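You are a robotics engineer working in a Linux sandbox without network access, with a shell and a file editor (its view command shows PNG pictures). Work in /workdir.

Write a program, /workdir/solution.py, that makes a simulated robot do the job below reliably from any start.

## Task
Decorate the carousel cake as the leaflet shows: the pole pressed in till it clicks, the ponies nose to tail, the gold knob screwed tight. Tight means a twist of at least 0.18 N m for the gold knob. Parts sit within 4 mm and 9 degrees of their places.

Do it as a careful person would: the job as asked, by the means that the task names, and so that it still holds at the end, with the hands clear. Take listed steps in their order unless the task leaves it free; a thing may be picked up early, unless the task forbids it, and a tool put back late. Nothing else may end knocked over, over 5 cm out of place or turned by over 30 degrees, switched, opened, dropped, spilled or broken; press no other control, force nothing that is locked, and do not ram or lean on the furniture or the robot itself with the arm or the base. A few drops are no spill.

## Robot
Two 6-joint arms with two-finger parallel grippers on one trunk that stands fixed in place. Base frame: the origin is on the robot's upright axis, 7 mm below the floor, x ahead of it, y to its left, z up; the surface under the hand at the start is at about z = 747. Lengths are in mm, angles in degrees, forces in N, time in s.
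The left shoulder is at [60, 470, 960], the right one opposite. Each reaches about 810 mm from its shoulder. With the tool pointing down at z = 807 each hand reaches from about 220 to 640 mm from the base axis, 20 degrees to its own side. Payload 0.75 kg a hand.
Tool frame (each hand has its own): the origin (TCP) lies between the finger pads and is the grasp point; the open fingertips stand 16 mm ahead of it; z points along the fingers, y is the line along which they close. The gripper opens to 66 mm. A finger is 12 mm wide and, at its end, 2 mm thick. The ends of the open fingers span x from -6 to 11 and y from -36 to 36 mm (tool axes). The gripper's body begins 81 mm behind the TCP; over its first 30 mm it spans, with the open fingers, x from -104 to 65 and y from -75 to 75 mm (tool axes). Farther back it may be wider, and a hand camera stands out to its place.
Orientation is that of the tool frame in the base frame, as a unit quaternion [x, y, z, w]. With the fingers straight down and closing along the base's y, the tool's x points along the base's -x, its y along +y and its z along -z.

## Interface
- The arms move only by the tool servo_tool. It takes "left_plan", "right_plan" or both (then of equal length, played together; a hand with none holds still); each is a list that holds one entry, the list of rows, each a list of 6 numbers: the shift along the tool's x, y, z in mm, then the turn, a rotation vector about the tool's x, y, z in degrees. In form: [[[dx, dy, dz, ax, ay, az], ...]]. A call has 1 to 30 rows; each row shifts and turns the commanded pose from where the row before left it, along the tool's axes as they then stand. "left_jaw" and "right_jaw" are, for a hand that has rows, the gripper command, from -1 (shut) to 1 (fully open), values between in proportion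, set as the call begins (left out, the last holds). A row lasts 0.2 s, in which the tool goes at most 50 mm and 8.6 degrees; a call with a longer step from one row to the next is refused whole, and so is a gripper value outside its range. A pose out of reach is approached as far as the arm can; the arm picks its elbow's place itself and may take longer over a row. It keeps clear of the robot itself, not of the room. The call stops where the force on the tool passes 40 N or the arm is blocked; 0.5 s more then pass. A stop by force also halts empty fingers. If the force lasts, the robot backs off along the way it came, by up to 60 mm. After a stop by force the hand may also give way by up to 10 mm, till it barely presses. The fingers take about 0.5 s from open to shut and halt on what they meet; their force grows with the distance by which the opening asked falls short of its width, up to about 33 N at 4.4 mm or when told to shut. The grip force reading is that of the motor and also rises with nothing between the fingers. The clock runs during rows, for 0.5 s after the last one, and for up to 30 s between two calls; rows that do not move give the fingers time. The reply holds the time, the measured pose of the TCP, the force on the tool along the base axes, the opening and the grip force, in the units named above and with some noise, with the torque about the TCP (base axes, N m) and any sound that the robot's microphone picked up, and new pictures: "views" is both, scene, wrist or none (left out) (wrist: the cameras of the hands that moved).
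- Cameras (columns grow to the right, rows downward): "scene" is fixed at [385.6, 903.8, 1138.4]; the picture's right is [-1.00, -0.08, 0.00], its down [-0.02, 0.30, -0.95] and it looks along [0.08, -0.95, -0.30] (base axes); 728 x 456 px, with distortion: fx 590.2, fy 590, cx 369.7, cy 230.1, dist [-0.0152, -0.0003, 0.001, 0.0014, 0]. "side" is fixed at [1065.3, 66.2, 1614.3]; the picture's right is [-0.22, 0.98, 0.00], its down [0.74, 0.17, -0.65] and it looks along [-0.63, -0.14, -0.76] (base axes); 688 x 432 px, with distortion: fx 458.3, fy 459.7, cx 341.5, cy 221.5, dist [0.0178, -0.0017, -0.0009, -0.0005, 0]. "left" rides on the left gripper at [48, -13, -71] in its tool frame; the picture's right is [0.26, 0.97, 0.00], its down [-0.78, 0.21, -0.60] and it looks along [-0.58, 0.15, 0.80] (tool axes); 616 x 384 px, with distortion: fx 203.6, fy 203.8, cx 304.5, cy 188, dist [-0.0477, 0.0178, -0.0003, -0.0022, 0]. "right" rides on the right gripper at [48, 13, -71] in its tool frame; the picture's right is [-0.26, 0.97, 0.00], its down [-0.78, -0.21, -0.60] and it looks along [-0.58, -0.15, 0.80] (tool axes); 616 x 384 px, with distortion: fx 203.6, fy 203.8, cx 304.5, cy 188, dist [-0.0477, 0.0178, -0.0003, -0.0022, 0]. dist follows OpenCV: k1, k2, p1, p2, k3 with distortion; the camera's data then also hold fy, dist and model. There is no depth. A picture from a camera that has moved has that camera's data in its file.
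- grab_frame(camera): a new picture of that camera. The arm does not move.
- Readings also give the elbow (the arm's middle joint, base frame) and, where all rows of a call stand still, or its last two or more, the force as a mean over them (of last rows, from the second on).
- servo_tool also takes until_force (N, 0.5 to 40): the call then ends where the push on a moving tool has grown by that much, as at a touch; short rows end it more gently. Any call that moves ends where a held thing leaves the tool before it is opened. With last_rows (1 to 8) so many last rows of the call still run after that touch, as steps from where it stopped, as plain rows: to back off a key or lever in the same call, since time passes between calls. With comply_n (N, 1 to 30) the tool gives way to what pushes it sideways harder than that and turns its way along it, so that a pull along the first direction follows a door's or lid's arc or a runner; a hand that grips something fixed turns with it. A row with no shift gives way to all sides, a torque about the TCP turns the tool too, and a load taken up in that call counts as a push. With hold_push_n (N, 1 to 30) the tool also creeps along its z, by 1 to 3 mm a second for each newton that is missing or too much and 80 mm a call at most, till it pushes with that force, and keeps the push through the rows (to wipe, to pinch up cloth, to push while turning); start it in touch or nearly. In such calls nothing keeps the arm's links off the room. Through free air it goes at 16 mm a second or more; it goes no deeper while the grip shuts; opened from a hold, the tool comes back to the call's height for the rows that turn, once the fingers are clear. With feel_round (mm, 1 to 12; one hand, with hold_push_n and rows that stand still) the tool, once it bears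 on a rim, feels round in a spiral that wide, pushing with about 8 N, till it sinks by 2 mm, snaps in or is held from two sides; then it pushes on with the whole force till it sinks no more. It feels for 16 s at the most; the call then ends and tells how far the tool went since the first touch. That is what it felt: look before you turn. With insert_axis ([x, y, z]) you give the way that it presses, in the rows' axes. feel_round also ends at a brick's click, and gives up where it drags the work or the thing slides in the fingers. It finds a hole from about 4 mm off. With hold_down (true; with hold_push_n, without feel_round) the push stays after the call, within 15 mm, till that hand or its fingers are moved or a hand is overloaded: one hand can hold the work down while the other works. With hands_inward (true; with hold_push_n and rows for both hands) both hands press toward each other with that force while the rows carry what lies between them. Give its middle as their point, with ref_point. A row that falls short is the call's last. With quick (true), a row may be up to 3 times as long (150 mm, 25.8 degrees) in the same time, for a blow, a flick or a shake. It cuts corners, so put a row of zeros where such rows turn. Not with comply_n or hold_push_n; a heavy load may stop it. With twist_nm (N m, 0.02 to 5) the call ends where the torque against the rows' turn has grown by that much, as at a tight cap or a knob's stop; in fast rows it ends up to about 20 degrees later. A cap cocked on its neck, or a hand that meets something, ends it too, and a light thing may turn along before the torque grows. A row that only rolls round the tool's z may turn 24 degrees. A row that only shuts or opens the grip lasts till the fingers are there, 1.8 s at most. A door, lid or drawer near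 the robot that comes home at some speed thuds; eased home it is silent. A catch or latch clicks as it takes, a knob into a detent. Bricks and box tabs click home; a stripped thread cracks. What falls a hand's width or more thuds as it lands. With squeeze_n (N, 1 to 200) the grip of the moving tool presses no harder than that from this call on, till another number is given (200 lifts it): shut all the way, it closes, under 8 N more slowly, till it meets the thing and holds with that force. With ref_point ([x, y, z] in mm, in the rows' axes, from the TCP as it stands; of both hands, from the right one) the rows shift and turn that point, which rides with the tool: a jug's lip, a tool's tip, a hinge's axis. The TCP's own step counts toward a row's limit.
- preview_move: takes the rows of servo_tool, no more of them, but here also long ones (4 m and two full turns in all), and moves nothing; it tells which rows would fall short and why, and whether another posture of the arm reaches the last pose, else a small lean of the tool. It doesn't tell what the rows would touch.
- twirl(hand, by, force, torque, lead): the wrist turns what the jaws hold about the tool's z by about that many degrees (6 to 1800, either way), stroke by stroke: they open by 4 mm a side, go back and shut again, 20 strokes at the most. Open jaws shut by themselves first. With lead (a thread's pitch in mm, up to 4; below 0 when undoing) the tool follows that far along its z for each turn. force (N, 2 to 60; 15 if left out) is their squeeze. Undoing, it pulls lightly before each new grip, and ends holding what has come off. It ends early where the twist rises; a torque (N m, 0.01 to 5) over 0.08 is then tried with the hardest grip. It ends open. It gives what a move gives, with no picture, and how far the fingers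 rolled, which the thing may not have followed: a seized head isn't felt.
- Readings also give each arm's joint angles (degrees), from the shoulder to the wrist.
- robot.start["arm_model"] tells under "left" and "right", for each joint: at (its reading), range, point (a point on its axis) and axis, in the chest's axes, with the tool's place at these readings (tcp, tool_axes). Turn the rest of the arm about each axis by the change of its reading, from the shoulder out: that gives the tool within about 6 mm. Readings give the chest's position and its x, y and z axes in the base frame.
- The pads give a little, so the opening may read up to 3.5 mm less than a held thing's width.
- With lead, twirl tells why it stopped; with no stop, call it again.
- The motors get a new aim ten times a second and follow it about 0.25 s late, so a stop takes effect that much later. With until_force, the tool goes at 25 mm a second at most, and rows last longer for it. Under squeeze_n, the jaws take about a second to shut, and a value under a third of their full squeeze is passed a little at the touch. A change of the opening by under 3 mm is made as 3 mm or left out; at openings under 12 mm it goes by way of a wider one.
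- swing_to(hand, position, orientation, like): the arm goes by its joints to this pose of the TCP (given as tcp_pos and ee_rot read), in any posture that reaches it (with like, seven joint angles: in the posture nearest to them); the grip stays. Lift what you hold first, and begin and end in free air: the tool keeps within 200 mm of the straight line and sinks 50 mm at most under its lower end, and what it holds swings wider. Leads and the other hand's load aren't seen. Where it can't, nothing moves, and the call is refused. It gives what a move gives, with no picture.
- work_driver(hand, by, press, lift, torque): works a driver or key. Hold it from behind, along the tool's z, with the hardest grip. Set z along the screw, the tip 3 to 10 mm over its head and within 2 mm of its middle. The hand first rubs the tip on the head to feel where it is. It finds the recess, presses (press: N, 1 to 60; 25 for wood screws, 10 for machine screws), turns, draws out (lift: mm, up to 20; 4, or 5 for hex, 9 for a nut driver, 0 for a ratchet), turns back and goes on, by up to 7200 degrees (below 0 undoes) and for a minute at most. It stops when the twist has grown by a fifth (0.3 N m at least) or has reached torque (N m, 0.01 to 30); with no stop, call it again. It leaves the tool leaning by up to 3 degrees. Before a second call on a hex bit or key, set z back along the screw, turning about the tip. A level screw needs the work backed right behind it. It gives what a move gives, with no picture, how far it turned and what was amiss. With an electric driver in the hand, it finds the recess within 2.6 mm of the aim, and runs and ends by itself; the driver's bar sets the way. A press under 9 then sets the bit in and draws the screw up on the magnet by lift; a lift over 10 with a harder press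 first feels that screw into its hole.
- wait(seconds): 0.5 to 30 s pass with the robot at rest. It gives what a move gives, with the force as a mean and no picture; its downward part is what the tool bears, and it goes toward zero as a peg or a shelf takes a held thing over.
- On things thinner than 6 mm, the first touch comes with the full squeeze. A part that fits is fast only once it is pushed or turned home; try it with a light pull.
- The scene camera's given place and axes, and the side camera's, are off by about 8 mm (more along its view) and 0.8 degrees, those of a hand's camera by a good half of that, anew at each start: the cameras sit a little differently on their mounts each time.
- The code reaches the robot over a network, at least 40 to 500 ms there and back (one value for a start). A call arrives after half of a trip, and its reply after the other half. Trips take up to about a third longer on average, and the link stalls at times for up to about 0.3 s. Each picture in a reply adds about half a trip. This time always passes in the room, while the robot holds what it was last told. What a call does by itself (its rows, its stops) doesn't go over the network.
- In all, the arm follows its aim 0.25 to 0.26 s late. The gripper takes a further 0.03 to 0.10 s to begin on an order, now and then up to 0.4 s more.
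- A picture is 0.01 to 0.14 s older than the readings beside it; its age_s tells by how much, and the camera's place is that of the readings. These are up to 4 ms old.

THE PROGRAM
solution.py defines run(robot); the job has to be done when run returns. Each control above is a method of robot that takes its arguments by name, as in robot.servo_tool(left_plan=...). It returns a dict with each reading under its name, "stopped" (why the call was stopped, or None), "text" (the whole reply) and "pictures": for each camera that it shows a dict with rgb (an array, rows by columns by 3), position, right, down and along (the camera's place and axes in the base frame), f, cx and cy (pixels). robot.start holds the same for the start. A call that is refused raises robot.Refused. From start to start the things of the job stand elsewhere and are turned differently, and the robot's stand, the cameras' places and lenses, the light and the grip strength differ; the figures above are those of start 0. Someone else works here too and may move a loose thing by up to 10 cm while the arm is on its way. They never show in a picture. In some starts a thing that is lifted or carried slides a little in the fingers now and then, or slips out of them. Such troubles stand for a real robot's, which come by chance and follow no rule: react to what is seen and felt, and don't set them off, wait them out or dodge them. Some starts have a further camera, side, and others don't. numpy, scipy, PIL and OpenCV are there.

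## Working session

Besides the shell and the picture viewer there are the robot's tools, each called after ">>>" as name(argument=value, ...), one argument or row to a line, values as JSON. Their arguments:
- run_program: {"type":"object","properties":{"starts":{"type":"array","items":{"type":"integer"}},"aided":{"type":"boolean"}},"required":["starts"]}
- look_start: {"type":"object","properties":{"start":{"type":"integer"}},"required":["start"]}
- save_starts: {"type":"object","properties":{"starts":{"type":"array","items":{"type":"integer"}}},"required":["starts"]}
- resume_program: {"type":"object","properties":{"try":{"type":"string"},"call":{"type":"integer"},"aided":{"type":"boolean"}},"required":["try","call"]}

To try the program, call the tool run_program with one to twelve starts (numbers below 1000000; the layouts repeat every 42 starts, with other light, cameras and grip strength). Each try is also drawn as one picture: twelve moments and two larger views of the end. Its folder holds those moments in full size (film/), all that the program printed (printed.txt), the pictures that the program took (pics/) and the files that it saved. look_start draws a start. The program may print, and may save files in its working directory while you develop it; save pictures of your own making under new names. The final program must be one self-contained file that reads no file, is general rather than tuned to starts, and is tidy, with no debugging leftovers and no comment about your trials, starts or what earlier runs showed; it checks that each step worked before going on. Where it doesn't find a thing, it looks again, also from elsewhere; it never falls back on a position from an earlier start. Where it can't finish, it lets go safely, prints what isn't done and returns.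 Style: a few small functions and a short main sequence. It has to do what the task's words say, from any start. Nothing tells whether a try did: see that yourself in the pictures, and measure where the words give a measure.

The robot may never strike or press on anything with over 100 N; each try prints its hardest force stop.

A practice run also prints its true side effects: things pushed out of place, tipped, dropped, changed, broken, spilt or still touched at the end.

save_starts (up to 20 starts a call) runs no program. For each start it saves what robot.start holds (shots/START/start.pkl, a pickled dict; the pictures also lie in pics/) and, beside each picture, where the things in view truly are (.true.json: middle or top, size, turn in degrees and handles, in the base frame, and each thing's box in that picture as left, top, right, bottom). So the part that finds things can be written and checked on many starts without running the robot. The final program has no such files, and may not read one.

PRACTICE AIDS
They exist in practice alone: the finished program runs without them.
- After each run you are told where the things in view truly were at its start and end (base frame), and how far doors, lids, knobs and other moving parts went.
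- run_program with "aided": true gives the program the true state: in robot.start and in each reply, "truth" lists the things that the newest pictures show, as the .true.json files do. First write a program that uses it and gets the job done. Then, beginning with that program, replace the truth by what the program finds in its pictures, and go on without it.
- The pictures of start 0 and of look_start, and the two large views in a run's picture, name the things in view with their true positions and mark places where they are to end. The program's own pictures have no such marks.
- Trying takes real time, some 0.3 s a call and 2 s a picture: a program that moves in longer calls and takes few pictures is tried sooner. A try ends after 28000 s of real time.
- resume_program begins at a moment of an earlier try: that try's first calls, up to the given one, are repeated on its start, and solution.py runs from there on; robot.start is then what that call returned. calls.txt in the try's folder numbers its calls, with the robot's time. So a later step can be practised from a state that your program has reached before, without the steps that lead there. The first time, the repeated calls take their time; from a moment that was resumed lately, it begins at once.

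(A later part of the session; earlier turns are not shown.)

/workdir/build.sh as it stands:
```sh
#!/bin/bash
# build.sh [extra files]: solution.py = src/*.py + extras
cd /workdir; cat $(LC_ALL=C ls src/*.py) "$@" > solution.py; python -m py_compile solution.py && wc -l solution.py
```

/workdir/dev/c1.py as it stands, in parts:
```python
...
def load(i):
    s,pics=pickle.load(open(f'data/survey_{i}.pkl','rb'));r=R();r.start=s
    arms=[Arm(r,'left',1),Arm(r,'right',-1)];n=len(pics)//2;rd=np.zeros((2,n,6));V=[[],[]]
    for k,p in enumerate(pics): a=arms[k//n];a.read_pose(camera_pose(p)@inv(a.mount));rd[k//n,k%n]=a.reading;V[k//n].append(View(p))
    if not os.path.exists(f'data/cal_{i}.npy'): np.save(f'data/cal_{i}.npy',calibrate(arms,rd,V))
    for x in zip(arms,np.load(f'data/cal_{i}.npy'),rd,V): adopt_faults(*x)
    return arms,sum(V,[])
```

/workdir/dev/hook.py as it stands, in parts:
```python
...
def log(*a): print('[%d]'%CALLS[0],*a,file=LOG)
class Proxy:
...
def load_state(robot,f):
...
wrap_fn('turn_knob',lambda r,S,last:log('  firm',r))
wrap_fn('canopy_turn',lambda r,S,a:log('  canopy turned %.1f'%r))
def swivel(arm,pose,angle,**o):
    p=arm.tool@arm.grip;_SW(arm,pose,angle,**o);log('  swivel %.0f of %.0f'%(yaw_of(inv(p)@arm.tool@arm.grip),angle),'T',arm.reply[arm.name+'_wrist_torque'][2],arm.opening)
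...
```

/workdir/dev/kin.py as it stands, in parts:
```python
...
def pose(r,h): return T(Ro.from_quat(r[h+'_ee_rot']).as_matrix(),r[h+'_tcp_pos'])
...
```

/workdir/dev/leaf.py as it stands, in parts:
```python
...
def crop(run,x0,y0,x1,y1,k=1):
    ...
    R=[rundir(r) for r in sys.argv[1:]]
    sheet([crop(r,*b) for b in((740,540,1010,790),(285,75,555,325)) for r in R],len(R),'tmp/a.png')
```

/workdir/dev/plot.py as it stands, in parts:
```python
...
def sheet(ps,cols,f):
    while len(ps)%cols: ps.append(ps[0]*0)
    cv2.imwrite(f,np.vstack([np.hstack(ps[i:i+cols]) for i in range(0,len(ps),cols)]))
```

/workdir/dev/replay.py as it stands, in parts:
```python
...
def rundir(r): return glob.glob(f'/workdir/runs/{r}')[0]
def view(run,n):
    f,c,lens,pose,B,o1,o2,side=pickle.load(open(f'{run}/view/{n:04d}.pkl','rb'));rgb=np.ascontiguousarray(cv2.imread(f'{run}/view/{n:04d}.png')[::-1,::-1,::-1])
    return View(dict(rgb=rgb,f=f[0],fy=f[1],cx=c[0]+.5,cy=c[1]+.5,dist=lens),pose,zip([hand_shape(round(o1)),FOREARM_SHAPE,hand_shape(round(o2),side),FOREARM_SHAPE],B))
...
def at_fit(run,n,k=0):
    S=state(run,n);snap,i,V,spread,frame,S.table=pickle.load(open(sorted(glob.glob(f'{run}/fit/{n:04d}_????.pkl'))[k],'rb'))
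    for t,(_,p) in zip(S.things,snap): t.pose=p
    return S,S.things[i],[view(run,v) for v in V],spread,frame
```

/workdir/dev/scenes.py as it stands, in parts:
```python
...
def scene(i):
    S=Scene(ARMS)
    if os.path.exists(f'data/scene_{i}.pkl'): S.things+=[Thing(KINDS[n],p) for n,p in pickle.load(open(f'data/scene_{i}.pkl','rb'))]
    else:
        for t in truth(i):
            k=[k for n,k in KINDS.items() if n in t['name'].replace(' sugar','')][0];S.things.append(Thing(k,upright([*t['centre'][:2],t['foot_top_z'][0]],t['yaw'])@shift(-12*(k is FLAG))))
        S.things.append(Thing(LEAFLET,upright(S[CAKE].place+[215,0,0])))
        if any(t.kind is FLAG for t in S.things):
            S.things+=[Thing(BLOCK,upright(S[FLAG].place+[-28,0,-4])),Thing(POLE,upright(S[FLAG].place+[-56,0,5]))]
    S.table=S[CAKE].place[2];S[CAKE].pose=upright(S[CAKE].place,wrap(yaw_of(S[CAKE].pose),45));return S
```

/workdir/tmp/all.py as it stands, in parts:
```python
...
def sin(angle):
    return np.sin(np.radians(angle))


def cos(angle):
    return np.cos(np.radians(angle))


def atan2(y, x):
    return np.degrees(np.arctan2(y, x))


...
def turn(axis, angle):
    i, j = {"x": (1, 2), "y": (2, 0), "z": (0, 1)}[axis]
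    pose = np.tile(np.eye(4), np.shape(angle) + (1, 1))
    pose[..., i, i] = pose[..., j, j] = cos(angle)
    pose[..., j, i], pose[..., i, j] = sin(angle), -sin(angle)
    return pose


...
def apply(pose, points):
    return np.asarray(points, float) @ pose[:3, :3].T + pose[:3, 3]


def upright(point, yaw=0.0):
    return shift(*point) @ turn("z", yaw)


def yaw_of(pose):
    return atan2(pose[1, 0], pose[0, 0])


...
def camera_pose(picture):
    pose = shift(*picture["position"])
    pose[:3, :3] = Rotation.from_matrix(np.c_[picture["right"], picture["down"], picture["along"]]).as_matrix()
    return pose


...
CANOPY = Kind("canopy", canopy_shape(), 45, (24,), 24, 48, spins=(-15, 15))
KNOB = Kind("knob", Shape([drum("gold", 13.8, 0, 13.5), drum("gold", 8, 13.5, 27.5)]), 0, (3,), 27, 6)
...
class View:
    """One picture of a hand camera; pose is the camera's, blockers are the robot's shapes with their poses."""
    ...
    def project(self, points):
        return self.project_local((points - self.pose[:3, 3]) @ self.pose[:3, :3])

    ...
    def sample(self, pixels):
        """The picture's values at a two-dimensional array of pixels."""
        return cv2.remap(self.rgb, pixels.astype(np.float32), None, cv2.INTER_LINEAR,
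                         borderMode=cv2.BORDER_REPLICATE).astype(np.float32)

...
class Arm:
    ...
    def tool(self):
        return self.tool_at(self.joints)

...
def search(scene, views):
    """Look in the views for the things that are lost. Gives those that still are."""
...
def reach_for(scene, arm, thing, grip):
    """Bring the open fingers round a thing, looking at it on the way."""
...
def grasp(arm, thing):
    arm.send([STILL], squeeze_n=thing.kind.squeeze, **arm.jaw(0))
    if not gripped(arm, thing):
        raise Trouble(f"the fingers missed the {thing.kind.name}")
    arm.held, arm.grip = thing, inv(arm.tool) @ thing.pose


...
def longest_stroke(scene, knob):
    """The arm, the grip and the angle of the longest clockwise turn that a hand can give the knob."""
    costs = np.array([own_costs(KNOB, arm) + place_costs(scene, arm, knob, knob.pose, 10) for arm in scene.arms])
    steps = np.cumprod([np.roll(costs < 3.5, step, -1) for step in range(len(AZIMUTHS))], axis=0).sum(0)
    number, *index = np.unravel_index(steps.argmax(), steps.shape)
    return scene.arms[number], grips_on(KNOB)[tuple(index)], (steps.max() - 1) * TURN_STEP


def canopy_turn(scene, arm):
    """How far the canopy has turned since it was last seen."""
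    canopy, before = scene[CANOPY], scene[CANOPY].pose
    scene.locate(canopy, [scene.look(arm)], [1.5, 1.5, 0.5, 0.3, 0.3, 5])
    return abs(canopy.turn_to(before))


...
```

```bash
cd /workdir && cat > tmp/t.py <<'EOF'
import sys;sys.path.insert(0,'.')
from dev.replay import *
P=[]
for i in range(12):
    D=pickle.load(open(f'data/survey_{i}.pkl','rb'));L_=dict(pickle.load(open(f'data/scene_{i}.pkl','rb')))['leaflet']
    if i==0: print(type(D),len(D),type(D[0]),list(D[0])[:8] if isinstance(D[0],dict) else [type(x) for x in D[0]])
    pics=[]
    def walk(x):
        if isinstance(x,dict):
            if 'rgb' in x: pics.append(x)
            else: [walk(y) for y in x.values()]
        elif isinstance(x,(list,tuple)): [walk(y) for y in x]
    walk(D)
    u,t=np.meshgrid(211-np.arange(700,1060,1.4)/2.6,308-np.arange(510,830,1.4)/2.6);pts=apply(L_,np.dstack([t*.5,u,t*.866]));C=[]
    for p in pics:
        v=View(p,camera_pose(p));px=v.project(pts[::8,::8]).astype(np.float32);J=np.stack([np.gradient(px,axis=0),np.gradient(px,axis=1)],-1);res=np.linalg.svd(J,compute_uv=False)[...,1].mean()
        if p['f']<300: C.append((res*(cv2.remap(v.rgb,px,None,cv2.INTER_NEAREST).max(-1)>100).mean()**5,len(C),v))
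    v=max(C)[2];im=cv2.remap(v.rgb[...,::-1],v.project(pts).astype(np.float32),None,cv2.INTER_CUBIC);cv2.putText(im,str(i),(3,14),0,.5,(0,0,255));P.append(im)
sheet(P,6,'tmp/a.png')
EOF
python tmp/t.py
```

```text
<class 'tuple'> 2 <class 'dict'> ['stopped', 'text', 't', 'left_tcp_pos', 'left_ee_rot', 'left_force', 'left_wrist_torque', 'left_grip_width']
```

View /workdir/tmp/a.png

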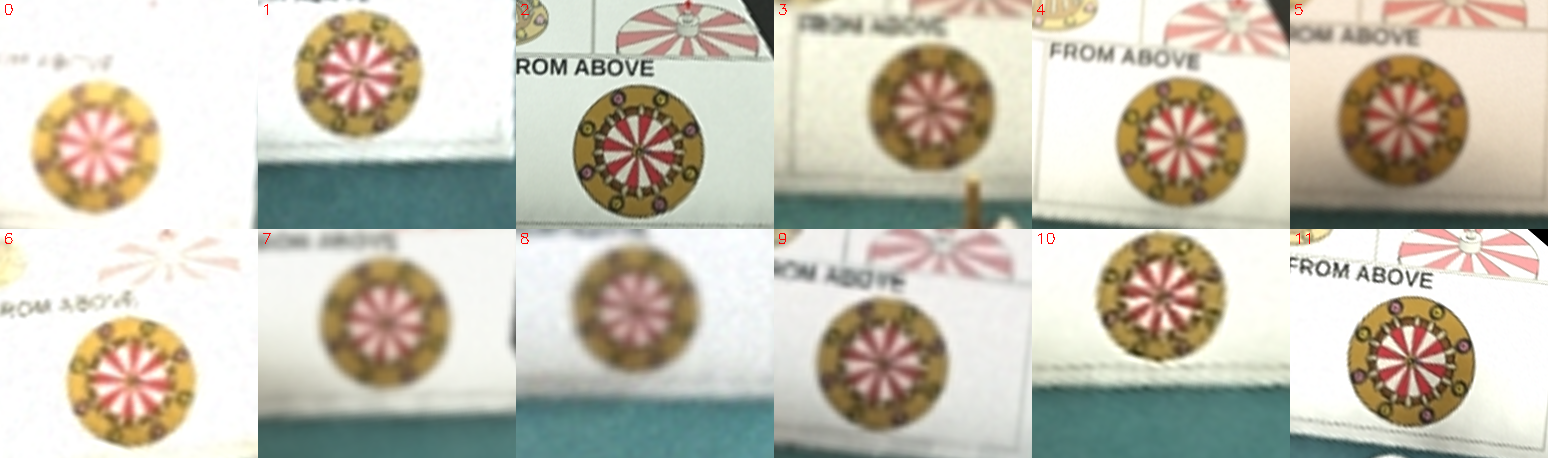

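```bash
cd /workdir && cat > tmp/t.py <<'EOF'
import sys;sys.path.insert(0,'.')
from dev.leaf import *
R=[rundir(r) for r in ('034*14','035*21','035*22','034*13')]
sheet([crop(r,*b,k=2.8) for b in((350,365,490,485),(615,365,755,495),(415,580,555,710)) for r in R][:4],4,'tmp/a.png')
sheet([crop(r,*b,k=2.8) for b in((615,365,755,495),(415,580,555,710)) for r in R],4,'tmp/b.png')
cv2.imwrite('tmp/a.png',np.vstack([cv2.imread('tmp/a.png'),cv2.imread('tmp/b.png')]))
EOF
python tmp/t.py
```

```text
(no output)
```

View /workdir/tmp/a.png

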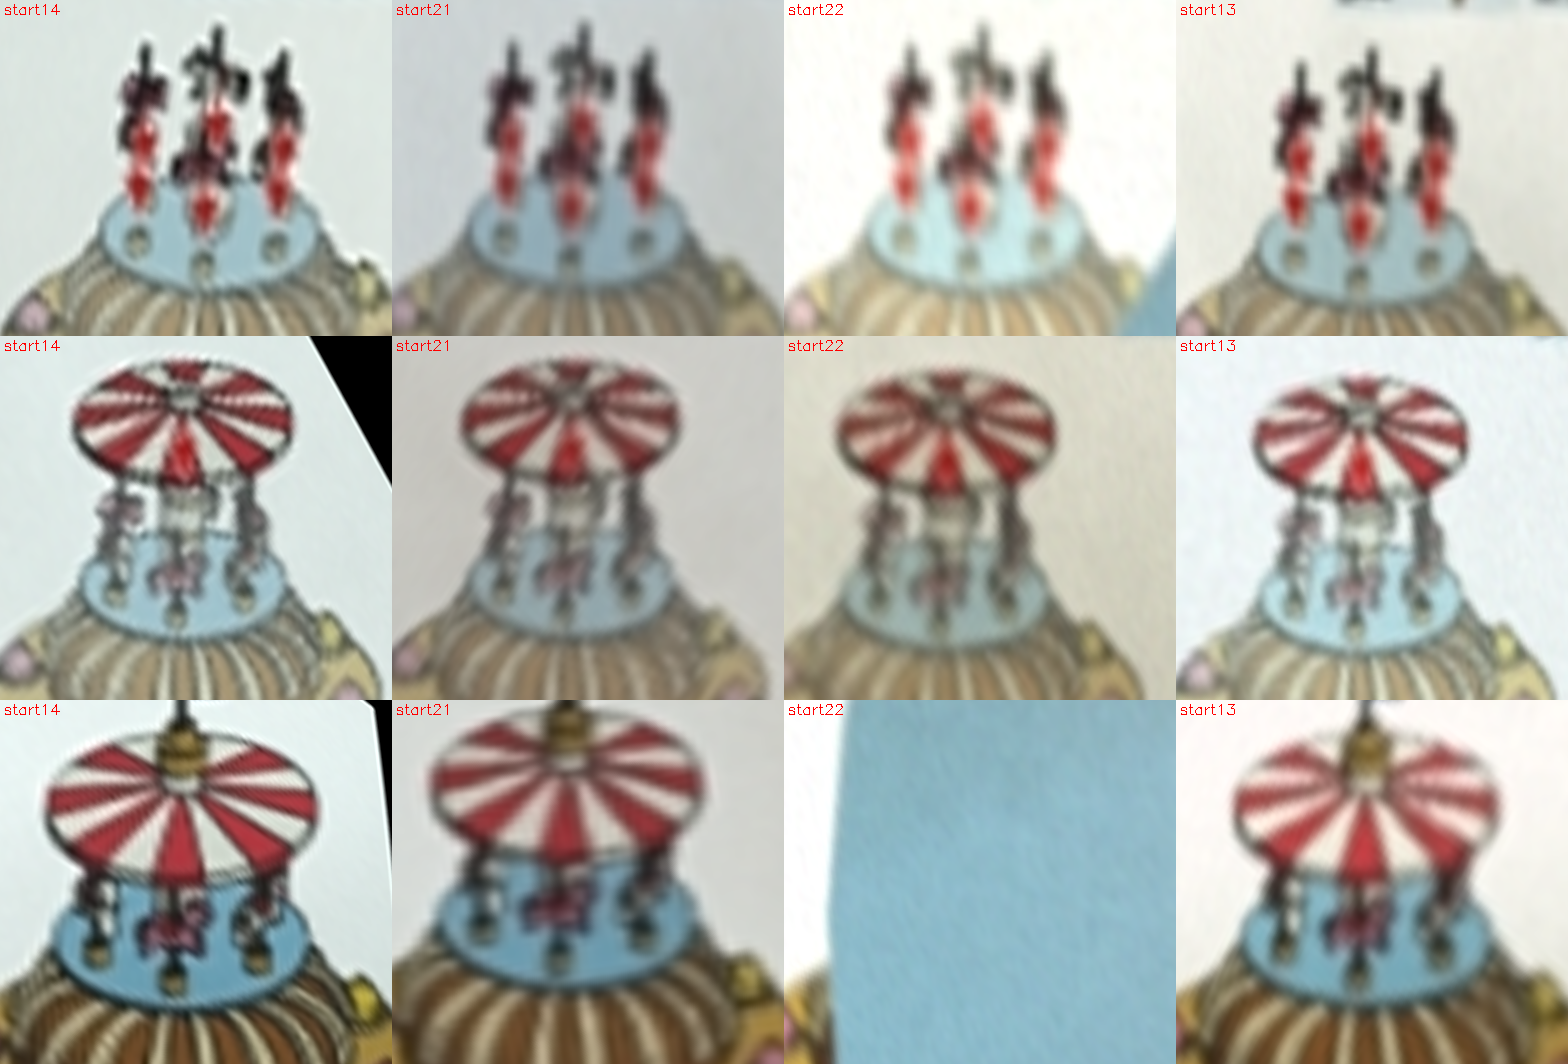

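```bash
cd /workdir && grep -c "torque grew" runs/035*/log.txt | tr '\n' ' '; echo; ./lg '035*12' 745 790 'settle [23]|FOUND' | cut -c1-135; echo; ./lg '035*22' 682 720 'settle [23]|FOUND' | cut -c1-135
```

```text
runs/035_start12/log.txt:0 runs/035_start14/log.txt:0 runs/035_start17/log.txt:0 runs/035_start18/log.txt:0 runs/035_start19/log.txt:0 runs/035_start20/log.txt:0 runs/035_start21/log.txt:0 runs/035_start22/log.txt:0 
[746] settle 1 calls 4 err [0.6 -0.4 0.9]
[747] grasp opening 25.5
[748] glide {} err [0.5 -0.2 -2.7] F [20.1, -3.1, -7.1] open 25.5
[751] locate knob 1 seen 0.7 d [-0.1 -2.1 0.1] dtilt 1.3 at [451.7 21.2 994.9] tilt 0.4 yaw -54.8
[751] locate canopy 1 seen 0.9 d [-0.1 0.0 0.8] dtilt 0.1 at [452.7 21.7 937.2] tilt 0.2 yaw 65.4
[756] settle 0.9 calls 5 err [0.6 0.0 0.6]
[757] glide {'push': 0.5} err [-0.3 -0.0 4.2] F [0.1, -1.0, 5.2] open 25.5
[758] glide {'push': 1.5} err [-0.2 -0.3 3.9] F [1.0, -2.1, 5.7] open 25.5
[759] glide {'push': 2.5} err [-0.3 -0.3 3.7] F [-2.3, 2.1, 4.5] open 25.5
[760] glide {} err [-1.0 0.8 -7.1] F [1.7, 0.4, -4.9] open 25.5
[762] locate knob 1 seen 0.7 d [0.4 -0.9 -0.2] dtilt 1.0 at [451.5 21.0 994.7] tilt 1.2 yaw -54.8
[762] locate canopy 1 seen 0.9 d [-0.0 0.0 0.7] dtilt 0.0 at [452.7 21.8 937.1] tilt 0.2 yaw 65.3
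[766] settle 0.9 calls 4 err [0.1 -0.1 0.5]
[767] glide {'push': 0.5} err [0.6 -0.9 3.8] F [1.9, -2.6, 4.9] open 25.5
[768] glide {'push': 1.5} err [0.6 -1.0 3.7] F [-0.5, -0.3, 5.1] open 25.5
[769] glide {'push': 2.5} err [0.4 -1.2 3.4] F [-4.0, 2.9, 4.5] open 25.5
[770] glide {} err [-1.9 0.6 -7.9] F [1.3, 0.0, -5.2] open 25.5
[772] locate knob 1 seen 0.8 d [0.2 -0.5 -0.1] dtilt 0.8 at [452.5 22.1 994.0] tilt 0.8 yaw -54.5
[772] locate canopy 1 seen 0.9 d [0.1 0.1 0.8] dtilt 0.0 at [452.9 21.9 937.2] tilt 0.2 yaw 65.4
[774] settle 0.9 calls 2 err [0.0 -0.1 1.5]
[775] glide {'push': 0.5} err [0.6 -1.6 3.4] F [1.0, -1.0, 5.1] open 25.5
[776] glide {'push': 1.5} err [0.4 -1.7 3.2] F [2.7, -4.5, 2.1] open 25.5
[777] glide {'push': 2.5} err [0.3 -1.7 3.2] F [0.4, -1.9, 2.4] open 25.5
[778] glide {} err [0.1 -0.4 -5.3] F [0.3, 2.0, -5.6] open 25.5
[780] locate knob 1 seen 0.8 d [0.1 -0.2 -0.1] dtilt 0.4 at [452.3 21.7 997.2] tilt 0.5 yaw -54.8
[780] locate canopy 1 seen 0.9 d [0.2 -0. 0.6] dtilt 0.0 at [453.1 21.9 937.] tilt 0.2 yaw 65.3
[783] settle 0.9 calls 3 err [0.2 -0.7 0.1]
[784] glide {'push': 0.5} err [0.1 -1.3 4.5] F [1.0, -2.8, 4.6] open 25.5
[785] glide {'push': 1.5} err [0.2 -1.3 4.2] F [0.8, -1.3, 3.4] open 25.5
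[786] glide {'push': 2.5} err [0.4 -1.4 4.0] F [-2.4, 2.0, 4.5] open 25.5
[787] glide {} err [-0.0 -0.2 -4.7] F [1.2, -0.7, -5.7] open 25.5
[787] TROUBLE the knob does not go into its place
[788] glide {} err [0.1 0.0 -0.7] F [0.5, -1.7, -6.6] open 25.5

[684] settle 0.9 calls 5 err [0.6 -0.2 0.8]
[685] glide {'push': 0.5} err [1.1 -0.6 4.1] F [1.6, -1.9, 4.2] open 25.8
[686] glide {'push': 1.5} err [0.6 -0.5 4.0] F [0.8, -1.8, 1.0] open 25.8
[687] glide {'push': 2.5} err [-0.0 -0.9 3.6] F [1.5, -3.8, 3.7] open 25.8
[688] glide {} err [0.2 0.5 -3.2] F [-2.3, 4.0, -4.4] open 25.8
[689] locate knob 1 seen 0.8 d [0.2 -0.5 -0.2] dtilt 0.2 at [466.2 -98.4 978.4] tilt 0.3 yaw 7.3
[689] locate canopy 1 seen 0.9 d [-0.0 -0.1 0.9] dtilt 0.0 at [465.4 -97.4 921.3] tilt 0.1 yaw -67.4
[696] settle 0.9 calls 7 err [0.2 0.9 0.6]
[697] glide {'push': 0.5} err [0.9 -0.0 4.3] F [2.5, -2.0, 4.5] open 25.8
[698] glide {'push': 1.5} err [0.8 -0.7 3.4] F [3.4, -4.8, 3.2] open 25.8
[699] glide {'push': 2.5} err [0.6 -0.6 3.3] F [6.7, -8.0, 5.3] open 25.8
[700] glide {} err [-1.5 -1.2 -5.4] F [-2.3, 0.7, -5.7] open 25.8
[702] locate knob 1 seen 0.8 d [0.2 -0.4 -0.1] dtilt 0.2 at [465.7 -97.6 981.5] tilt 0.3 yaw 7.4
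[702] locate canopy 1 seen 0.9 d [0.1 0.2 0.4] dtilt 0.0 at [465.6 -97.1 920.8] tilt 0.1 yaw -67.4
[708] settle 0.9 calls 6 err [0.3 -0.1 1.1]
[709] glide {'push': 0.5} err [-0.2 -0.8 4.8] F [-2.8, 4.7, 3.4] open 25.8
[710] glide {'push': 1.5} err [-0.4 -0.8 4.8] F [-2.9, 2.4, 4.4] open 25.8
[711] glide {'push': 2.5} err [-0.5 -0.4 4.8] F [-4.4, 7.2, 5.1] open 25.8
[712] glide {} err [-1.0 0.1 -7.3] F [-1.9, 2.8, -5.2] open 25.8
[714] locate knob 1 seen 0.8 d [0.2 -0.2 -0.0] dtilt 0.2 at [465.1 -97.3 976.8] tilt 0.1 yaw 7.3
[714] locate canopy 1 seen 0.9 d [-0.1 -0.1 0.5] dtilt 0.0 at [465.4 -97.2 920.9] tilt 0.1 yaw -67.4
[715] settle 0.9 calls 1 err [0. -0.0 0.2]
[716] glide {'push': 0.5} err [0.0 -0.8 4.6] F [1.1, -3.1, 4.2] open 25.8
[717] glide {'push': 1.5} err [-0.1 -0.7 4.6] F [-10.6, 11.6, 1.0] open 25.8
[718] glide {'push': 2.5} err [-0.2 -0.7 4.5] F [-3.1, 3.9, 4.7] open 25.8
[719] glide {} err [1.2 0.5 -4.6] F [-1.7, 1.5, -5.6] open 25.5
[719] TROUBLE the knob does not go into its place
[720] glide {} err [-1.8 -0.7 -5.7] F [-2.4, 4.3, -5.9] open 25.5
```

```bash
cd /workdir && ./lg '035*21' 915 945 'settle|FOUND' | cut -c1-125 | tail -22; cat > tmp/t.py <<'EOF'
import sys;sys.path.insert(0,'.')
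from dev.replay import *
P=[]
for r in('035*21','035*14'):
    run=rundir(r);Ls=[l for l in open(run+'/log.txt') if 'canopy turned' in l][-5:]
    for l in Ls:
        n=int(l[1:l.index(']')]);v=view(run,n);S=at_fit(run,n)[0];c=v.project(S[CANOPY].place+[0,0,46]) if len(P)%5==0 else c
        im=cv2.resize(cv2.getRectSubPix(v.rgb[...,::-1].copy(),(100,110),tuple(c)),None,fx=3.2,fy=3.2,interpolation=cv2.INTER_CUBIC)[::-1,::-1].copy();im=np.uint8(255*(im/255.)**.6);cv2.putText(im,l.strip(),(3,14),0,.5,(0,0,255));P.append(im)
sheet(P,5,'tmp/a.png')
EOF
python tmp/t.py
```

```text
[923] canopy turned 0.0
[924] swivel -14 of -14 T 0.1 25.2
[925] locate canopy 1 seen 0.9 d [-0.1 0.3 0.1] dtilt 0.1 at [422.2 -68.7 933.3] tilt 0.1 yaw -21.4
[925] canopy turned 0.1
[926] swivel -14 of -14 T 0.1 25.2
[927] locate canopy 1 seen 0.9 d [0.2 0.1 0.0] dtilt 0.0 at [422.4 -68.6 933.4] tilt 0.1 yaw -23.2
[927] canopy turned 1.8
[929] glide {} err [-0.7 -1.1 -1.9] F [-12.0, -13.6, -5.7] open 37.1
[929] firm True
[929] STROKE right lean 0 322.5
[932] locate knob 1 seen 0.8 d [1.5 -0.3 0.1] dtilt 0.6 at [423.7 -68.7 968.8] tilt 0.6 yaw -0.0
[937] grasp opening 26.2
[938] locate canopy 1 seen 0.9 d [0.3 -0.2 -0.1] dtilt 0.2 at [422.7 -68.9 933.2] tilt 0.3 yaw -23.2
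[938] canopy turned 0.0
[939] DECK truly -74
[939] swivel -24 of -24 T 0.1 25.5
[940] locate canopy 1 seen 0.9 d [0.3 -0.1 0.2] dtilt 0.2 at [423.1 -69.1 933.4] tilt 0.5 yaw -31.4
[940] canopy turned 8.2
[942] glide {} err [-0.6 -1.2 2.6] F [12.6, 13.4, 4.9] open 37.4
[942] firm True
[942] PLAN flag 2 cost 3.4 left lean 42 h 43 from [648. 344. 746.] to knob [425. -70. 983.] turn -22
[945] locate flag 1 seen 0.8 d [-1.8 1.8 -0.5] dtilt 0.4 at [646.6 346.1 745.6] tilt 2.6 yaw -67.0
```

View /workdir/tmp/a.png

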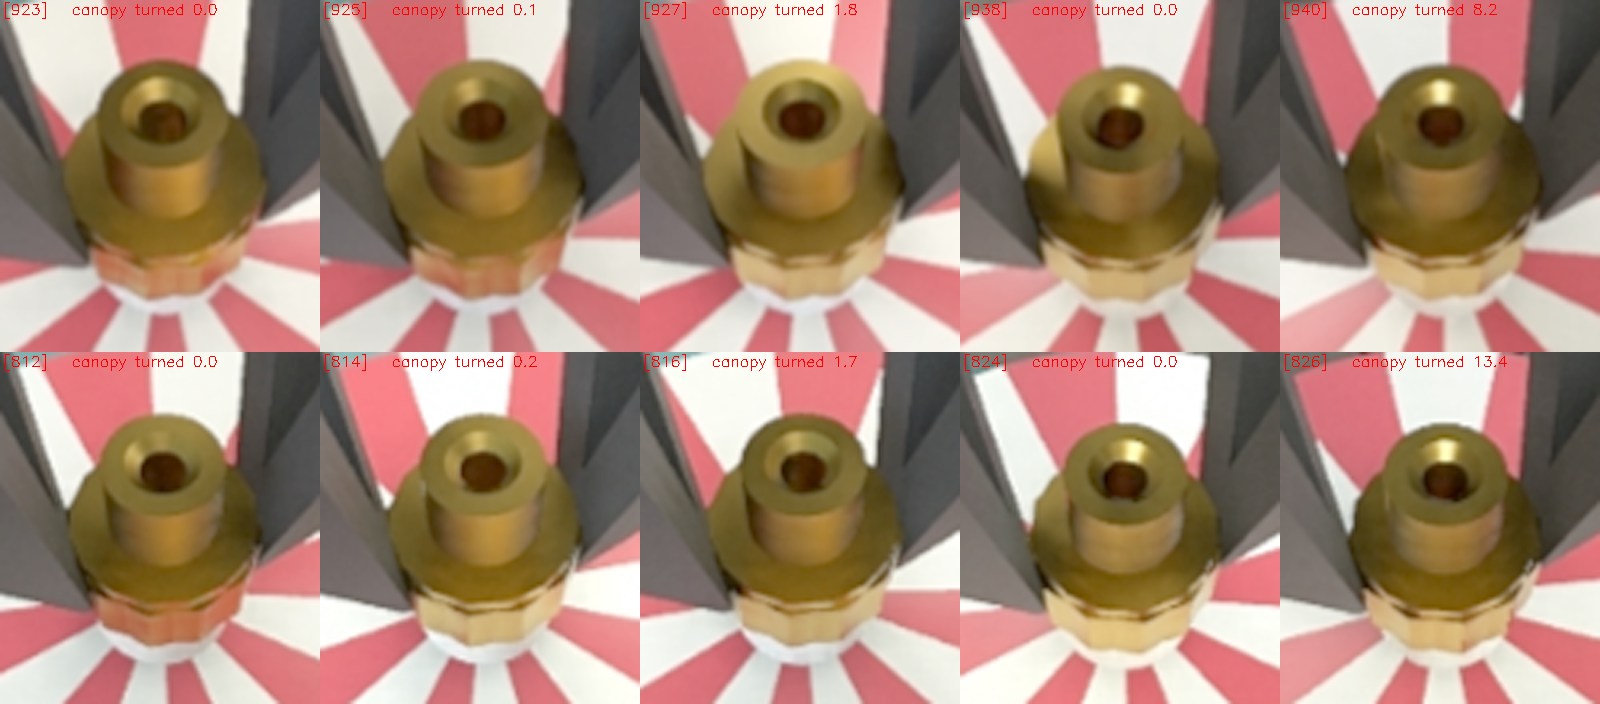

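```bash
cd /workdir && cat dev/e9.py | head -30; ls runs/035_start21/state_* | tail -4; sed -n '925,942p' runs/035_start21/calls.txt | cut -c1-150; cat > dev/e10.py <<'EOF'

def run(robot):
    robot=Proxy(robot);import glob
    scene=load_state(robot,max((f for f in glob.glob('/workdir/runs/035_start21/state_*') if 'state_942' in f)));CALLS[0]=930
    knob,canopy=scene[KNOB],scene[CANOPY];knob.pose=upright(knob.place);arm,grip,angle=longest_stroke(scene,knob)
    reach_for(scene,arm,knob,grip);pose=knob.pose=upright(knob.place);grasp(arm,knob);canopy_turn(scene,arm);tot=0;thr=0.04
    for i in range(20):
        p=arm.tool;swivel(arm,pose,-12,push=1.5,twist_nm=thr);d=yaw_of(arm.tool@inv(p));pose=pose@turn('z',d);tot-=d
        r=arm.reply;print(CALLS[0],'thr %.2f'%thr,'tot %.0f'%tot,'T',r[arm.name+'_wrist_torque'][2],'canopy %.1f'%canopy_turn(scene,arm),r['stopped'],r.get('heard',''))
        if r['stopped']: thr+=0.04
        if thr>0.45 or tot>150: break
EOF
./build.sh dev/hook.py dev/e10.py
```

```text
def run(robot):
    a=Arm(robot,'right',-1);D=[]
    def rec(r,tag): a.note(r);D.append((tag,a.reading,r,c))
    c=a.reading;q=solve_joints(turn('z',-10)@shift(600,0,-60)@pointing(0,20))
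    def go(g,tag,more=(),**k):
        nonlocal c
        P=link_poses([c]+stretch(c,g,40,7))[1];c=g;rec(robot.servo_tool(right_plan=[[to_row(inv(x)@y).tolist() for x,y in zip(P,P[1:])]+[[0]*5+[m] for m in more]],**k),tag)
    go(q,'go');e=np.eye(6)
    for W in ((2,-2),(2,-2,2,-2)):
        for j,s in ((4,.1),(4,-.1),(2,.1),(2,-.1)):
            for k in range(16): go(c+s*e[j],'',W)
    pickle.dump(D,open('play.pkl','wb'))
runs/035_start21/state_80.pkl
runs/035_start21/state_803.pkl
runs/035_start21/state_942.pkl
runs/035_start21/state_967.pkl
925 1883.0 s grab_frame
926 1885.3 s servo_tool
927 1885.7 s grab_frame
928 1887.5 s servo_tool
929 1889.5 s servo_tool
930 1897.5 s servo_tool
931 1899.0 s servo_tool
932 1899.4 s grab_frame
933 1901.0 s servo_tool
934 1902.3 s servo_tool
935 1903.5 s servo_tool
936 1904.7 s servo_tool
937 1906.0 s servo_tool
938 1906.4 s grab_frame
939 1910.0 s servo_tool
940 1910.4 s grab_frame
941 1912.2 s servo_tool
942 1914.3 s servo_tool
1663 solution.py
```

>>> resume_program(
  try="035_start21",
  call=929,
)

```text
start 21: the program crashed; ended at 2019 s after 33 calls; force stops 0; side effects: none; picture: runs/036_start21/film.png
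truly, at the start (base frame, mm): carousel ring cake middle [448.0, -73.0, 791.0], turned -91.0 degrees; carousel deck middle [533.0, 174.0, 755.0], turned -93.0 degrees; carousel barrel middle [411.0, -545.0, 782.0], turned 78.0 degrees; white sugar pony middle [534.0, -279.0, 791.0], turned -94.0 degrees; pink sugar pony middle [473.0, -353.0, 791.0], turned -94.0 degrees; white sugar pony middle [524.0, -434.0, 791.0], turned -94.0 degrees; pink sugar pony middle [529.0, -356.0, 791.0], turned -94.0 degrees; white sugar pony middle [468.0, -431.0, 791.0], turned -94.0 degrees; pink sugar pony middle [478.0, -275.0, 791.0], turned -94.0 degrees; striped canopy middle [340.0, 193.0, 765.0], turned -88.0 degrees; blue flag middle [658.0, 336.0, 778.0], turned -65.0 degrees; pink meringue middle [296.0, -244.0, 761.0], turned -83.0 degrees; yellow meringue middle [384.0, -304.0, 761.0], turned -87.0 degrees; pink meringue middle [396.0, -398.0, 761.0], turned -137.0 degrees; yellow meringue middle [685.0, -274.0, 761.0], turned -164.0 degrees; pink meringue middle [333.0, -326.0, 761.0], turned -111.0 degrees
truly, at the end (base frame, mm): carousel ring cake middle [437.0, -72.0, 791.0], turned -86.0 degrees; carousel deck middle [437.0, -72.0, 857.0], turned -67.0 degrees; carousel barrel middle [437.0, -71.0, 901.0], turned 12.0 degrees; white sugar pony middle [410.0, -116.0, 892.0], turned -37.0 degrees; pink sugar pony middle [467.0, -24.0, 892.0], turned 148.0 degrees; white sugar pony middle [494.0, -73.0, 892.0], turned 87.0 degrees; pink sugar pony middle [464.0, -122.0, 892.0], turned 21.0 degrees; white sugar pony middle [419.0, -25.0, 893.0], turned -159.0 degrees; pink sugar pony middle [389.0, -66.0, 892.0], turned -90.0 degrees; striped canopy middle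 [437.0, -72.0, 955.0], turned -141.0 degrees; blue flag middle [658.0, 336.0, 778.0], turned -65.0 degrees; pink meringue middle [397.0, -188.0, 773.0], turned 61.0 degrees; yellow meringue middle [548.0, -17.0, 773.0], turned -20.0 degrees; pink meringue middle [477.0, 45.0, 773.0], turned -123.0 degrees; yellow meringue middle [383.0, 38.0, 773.0], turned 36.0 degrees; pink meringue middle [553.0, -112.0, 773.0], turned 125.0 degrees
Traceback (most recent call last):
  File "solution.py", line 1658, in run
    reach_for(scene,arm,knob,grip);pose=knob.pose=upright(knob.place);grasp(arm,knob);canopy_turn(scene,arm);tot=0;thr=0.04
                                                                      ~~~~~^^^^^^^^^^
  File "solution.py", line 1619, in g
    r=f(*a,**k);after(r,*a,**k);return r
  File "solution.py", line 1221, in grasp
    raise Trouble(f"the fingers missed the {thing.kind.name}")
<run_path>.Trouble: the fingers missed the knob
```

```bash
cd /workdir; ./lg '036*' 0 2000 | cut -c1-140 | head -12
```

```text
[930] STROKE right lean 0 322.5
[931] REPLY servo_tool {'right hand out of reach, approached as far as the arm can': 'row 8 (row 8: the arm is stretched; short by 3.0 mm an
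[933] locate knob 1 seen 0.7 d [-4.2 -2.4 -0.9] dtilt 1.2 at [420.8 -72.0 967.7] tilt 1.2 yaw 0.0
[947] settle 2.5 calls 14 err [19.5 9.6 -3.5]
[961] settle 1 calls 14 err [7.7 22.5 7.0]
[962] TROUBLE the fingers missed the knob
```

```bash
cd /workdir && sed -i "s/;CALLS\[0\]=930/;CALLS[0]=930\n    for a in scene.arms: a.command=a.reading/" dev/e10.py && ./build.sh dev/hook.py dev/e10.py
```

```text
1664 solution.py
```

>>> resume_program(
  try="035_start21",
  call=929,
)

```text
start 21: the program ran to its end; ended at 1964 s after 50 calls; force stops 0; side effects: fair knob is still touched; picture: runs/037_start21/film.png
truly, at the start (base frame, mm): carousel ring cake middle [448.0, -73.0, 791.0], turned -91.0 degrees; carousel deck middle [533.0, 174.0, 755.0], turned -93.0 degrees; carousel barrel middle [411.0, -545.0, 782.0], turned 78.0 degrees; white sugar pony middle [534.0, -279.0, 791.0], turned -94.0 degrees; pink sugar pony middle [473.0, -353.0, 791.0], turned -94.0 degrees; white sugar pony middle [524.0, -434.0, 791.0], turned -94.0 degrees; pink sugar pony middle [529.0, -356.0, 791.0], turned -94.0 degrees; white sugar pony middle [468.0, -431.0, 791.0], turned -94.0 degrees; pink sugar pony middle [478.0, -275.0, 791.0], turned -94.0 degrees; striped canopy middle [340.0, 193.0, 765.0], turned -88.0 degrees; blue flag middle [658.0, 336.0, 778.0], turned -65.0 degrees; pink meringue middle [296.0, -244.0, 761.0], turned -83.0 degrees; yellow meringue middle [384.0, -304.0, 761.0], turned -87.0 degrees; pink meringue middle [396.0, -398.0, 761.0], turned -137.0 degrees; yellow meringue middle [685.0, -274.0, 761.0], turned -164.0 degrees; pink meringue middle [333.0, -326.0, 761.0], turned -111.0 degrees
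truly, at the end (base frame, mm): carousel ring cake middle [427.0, -59.0, 791.0], turned -92.0 degrees; carousel deck middle [427.0, -60.0, 857.0], turned -146.0 degrees; carousel barrel middle [427.0, -60.0, 901.0], turned -66.0 degrees; pink sugar pony middle [480.0, -80.0, 892.0], turned 68.0 degrees; white sugar pony middle [436.0, -115.0, 892.0], turned 8.0 degrees; pink sugar pony middle [383.0, -95.0, 892.0], turned -58.0 degrees; white sugar pony middle [468.0, -32.0, 892.0], turned 122.0 degrees; pink sugar pony middle [423.0, -11.0, 892.0], turned -171.0 degrees; striped canopy middle [427.0, -59.0, 954.0], turned 142.0 degrees; blue flag middle [658.0, 336.0, 778.0], turned -65.0 degrees; pink meringue middle [376.0, -171.0, 773.0], turned 55.0 degrees; yellow meringue middle [542.0, -16.0, 773.0], turned -25.0 degrees; pink meringue middle [478.0, 53.0, 773.0], turned -128.0 degrees; yellow meringue middle [384.0, 55.0, 773.0], turned 31.0 degrees; pink meringue middle [539.0, -111.0, 773.0], turned 120.0 degrees; yellow meringue middle [470.0, -175.0, 773.0], turned 27.0 degrees
940 thr 0.04 tot 7 T -0.18 canopy 1.7 stopped in row 3 (right hand): the torque grew by the amount asked; the commanded pose is now the measured one 
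942 thr 0.08 tot 18 T 0.23 canopy 4.9 None 
944 thr 0.08 tot 28 T 0.17 canopy 5.9 None 
946 thr 0.08 tot 39 T 0.18 canopy 7.8 None 
948 thr 0.08 tot 40 T -0.15 canopy 0.4 stopped in row 3 (right hand): the torque grew by the amount asked; the commanded pose is now the measured one 
950 thr 0.12 tot 41 T -0.15 canopy 1.2 stopped in row 3 (right hand): the torque grew by the amount asked; the commanded pose is now the measured one 
952 thr 0.16 tot 46 T -0.21 canopy 2.9 stopped in row 4 (right hand): the torque grew by the amount asked; the commanded pose is now the measured one 
954 thr 0.20 tot 51 T -0.19 canopy 2.5 stopped in row 3 (right hand): the torque grew by the amount asked; the commanded pose is now the measured one 
956 thr 0.24 tot 55 T -0.17 canopy 2.2 stopped in row 4 (right hand): the torque grew by the amount asked; the commanded pose is now the measured one 
958 thr 0.28 tot 59 T -0.17 canopy 1.7 stopped in row 3 (right hand): the torque grew by the amount asked; the commanded pose is now the measured one 
960 thr 0.32 tot 65 T -0.19 canopy 2.8 stopped in row 4 (right hand): the torque grew by the amount asked; the commanded pose is now the measured one 
962 thr 0.36 tot 72 T -0.17 canopy 4.3 stopped in row 4 (right hand): the torque grew by the amount asked; the commanded pose is now the measured one 
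964 thr 0.40 tot 79 T -0.16 canopy 4.5 stopped in row 4 (right hand): the torque grew by the amount asked; the commanded pose is now the measured one 
966 thr 0.44 tot 90 T 0.24 canopy 7.9 None 
968 thr 0.44 tot 100 T 0.28 canopy 7.5 None 
970 thr 0.44 tot 109 T 0.42 canopy 9.0 None 
972 thr 0.44 tot 118 T 0.4 canopy 4.8 None 
974 thr 0.44 tot 127 T 0.36 canopy 4.6 None 
976 thr 0.44 tot 135 T 0.23 canopy 4.8 None 
978 thr 0.44 tot 143 T 0.21 canopy 1.6 None
```

```bash
cd /workdir && cat > dev/flute.py <<'EOF'
import sys;sys.path.insert(0,'.')
from dev.replay import *
run=rundir(sys.argv[1]);P=[];T=''
for l in open(run+'/log.txt'):
    if 'swivel' in l: T=l.split()[-2]+' '+l.split()[-1]
    if 'canopy turned' not in l: continue
    n=int(l[1:l.index(']')])
    if not int(sys.argv[2])<=n<=int(sys.argv[3]): continue
    v=view(run,n);snap=pickle.load(open(sorted(glob.glob(f'{run}/fit/{n:04d}_????.pkl'))[0],'rb'))[0];K=dict(snap)['knob'];e=apply(inv(K),v.pose[:3,3]);a0=atan2(e[1],e[0])
    a,z=np.meshgrid(a0+np.arange(-60,60,.3),np.arange(17,-3,-.5));im=v.sample(v.project(apply(K,np.dstack([13.5*cos(a),13.5*sin(a),z]))))[...,::-1]
    im=np.hstack([np.uint8(255*(im/255)**.7),np.zeros((40,230,3),np.uint8)]);im[:5,:400:50]=255;cv2.putText(im,f'{n} {yaw_of(K):.0f} c{l.split()[-1]} T{T}',(403,24),0,.45,(0,255,255));P.append(im)
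h=(len(P)+1)//2;P+=[0*P[0]]*(2*h-len(P));cv2.imwrite('tmp/a.png',np.hstack([np.vstack(P[:h]),np.vstack(P[h:])]))
EOF
python dev/flute.py '037*' 0 2000
```

```text
(no output)
```

View /workdir/tmp/a.png

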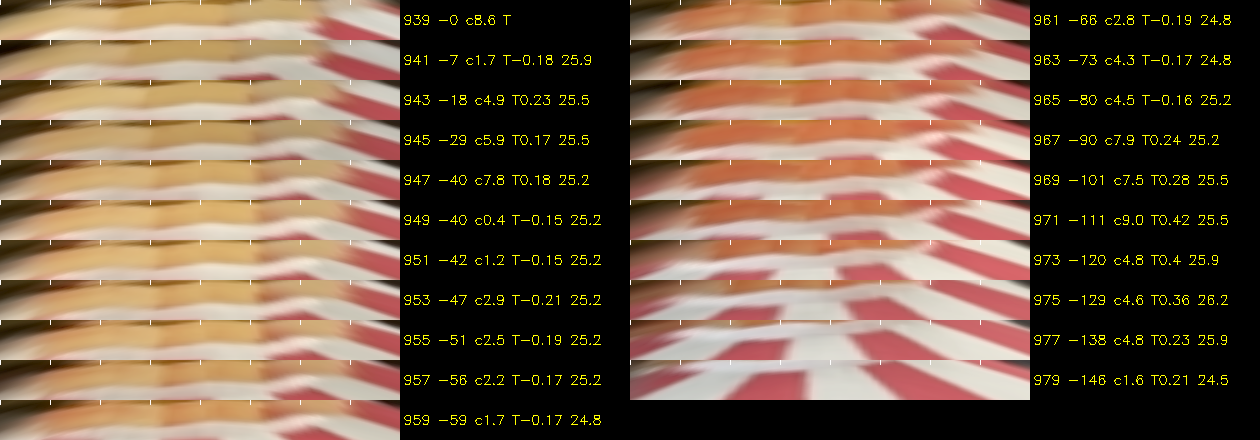

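```bash
cd /workdir && for r in 14 17; do python - <<EOF
import re
o=[];on=0
for l in open('runs/034_start$r/log.txt'):
    if 'STROKE' in l: on=1;o.append('|')
    if not on: continue
    if 'locate knob 20' in l or 'locate canopy 20' in l: o.append(re.search(r'at \[(.*?)\]',l).group(1).split()[2][1:5])
    if 'DECK truly' in l: o.append('d'+l.split()[-1])
    if 'TROUBLE' in l and 'row' in l: o.append('S'+re.findall(r'row (\d+)',l)[0])
    if 'swivel' in l: o.append('T'+l.split()[-2])
    if 'heard' in l: o.append(l)
print(' '.join(o)[330:1500])
EOF
done; for d in 027 028 029 030 031 032; do echo $d; grep -h -E "swivel|heard" runs/${d}*/log.txt | awk '{printf "%s/%s/%s ",$3,$7,$8}' | tail -c 330; echo; head -c 500 runs/${d}*/printed.txt; done
```

```text
.3 59. | d157 S3 23.4 58.9 | S3 23.4 58.8 | d151 S3 23.3 58.8 | S3 23.3 58.8 | d147 S3 23.4 58.8 | S3 23.4 58.9 | S3 23.4 58.8 | d143 S3 23.5 58.8 | d137 S4 23.3 58.8 | d132 S6 23.4 58.8 | d114 S11 23.3 58.9 | d111 S3 23.6 58.9 | d106 S3 23.4 58.9 | S3 23.5 58.9 | d101 S3 23.3 58.8 | d90 S7 23.4 58.8 | d68 S12 23.4 58.9 | d29 S13 23.5 58.8 | d26 S3 23.4 58.8 | d23 S3 23.5 58.8 | S3 23.4 58.8 | d20 S3 23.5 58.8 | S3 23.4 58.7 | d15 S4 23.4 58.8 | d9 S6 23.4 58.8 | d-4 S9 23.4 58.8 | d-32 T0.11
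3 31.0 66.6 | S3 31.2 66.6 | d177 S10 31.2 66.8 | d149 S13 30.9 66.6 | S3 31.0 66.5 | S3 31.1 66.6 | S3 31.1 66.5 | d143 S3 31.0 66.6 | d136 S6 31.0 66.6 | d133 S5 31.0 66.5 | d128 S7 31.1 66.5 | d104 T0.31 | d101 S3 30.9 66.5 | d96 S6 30.8 66.6 | d86 S7 30.9 66.5 | d73 S12 30.9 66.6 | d69 S3 31.0 66.6 | d56 S6 31.0 66.7 | d53 S4 31.0 66.6 | d40 S8 30.9 66.5 | d27 S12 31.0 66.5 | S3 31.0 66.5 | d18 S5 31.0 66.5 | S3 31. 66.5 | d14 S3 30.9 66.6 | d11 S4 30.9 66.5 | d0 S6 31.0 66.5 | d-16 S12 31.1 66.6 | d-23 S4 31.1 66.6 | S3 31.0 66.6 | d-27 S6 31.0 66.4 | S3 31.0 66.4 | d-45 S9 30.9 66.3 | d-57 S10 31.0 66.5
027

Traceback (most recent call last):
  File "solution.py", line 1335, in run
    arm.send([[0,0,0,0,0,4]]*2);arm.command=arm.command+[0,0,0,0,0,8];rep('turn')
    ~~~~~~~~^^^^^^^^^^^^^^^^^^^
  File "solution.py", line 634, in send
    raise Trouble(f"the {self.name} arm {self.reply['s028

029

030

031

Traceback (most recent call last):
  File "solution.py", line 1345, in run
    grasp(arm,k);T=[];p=k.pose
    ~~~~~^^^^^^^
  File "solution.py", line 1301, in g
    r=f(*a,**k);after(r,*a,**k);return r
  File "solution.py", line 1075, in grasp
    raise Trouble(f"the fingers missed 032
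servo_tool// 
Traceback (most recent call last):
  File "solution.py", line 1349, in run
    swivel(arm,-30,push=1);T.append(arm.reply['right_wrist_torque'][2])
    ~~~~~~^^^^^^^^^^^^^^^^
  File "solution.py", line 1089, in swivel
    arm.follow([arm.solve_nearest(pose @ turn("z", part) @ inv(arm
```

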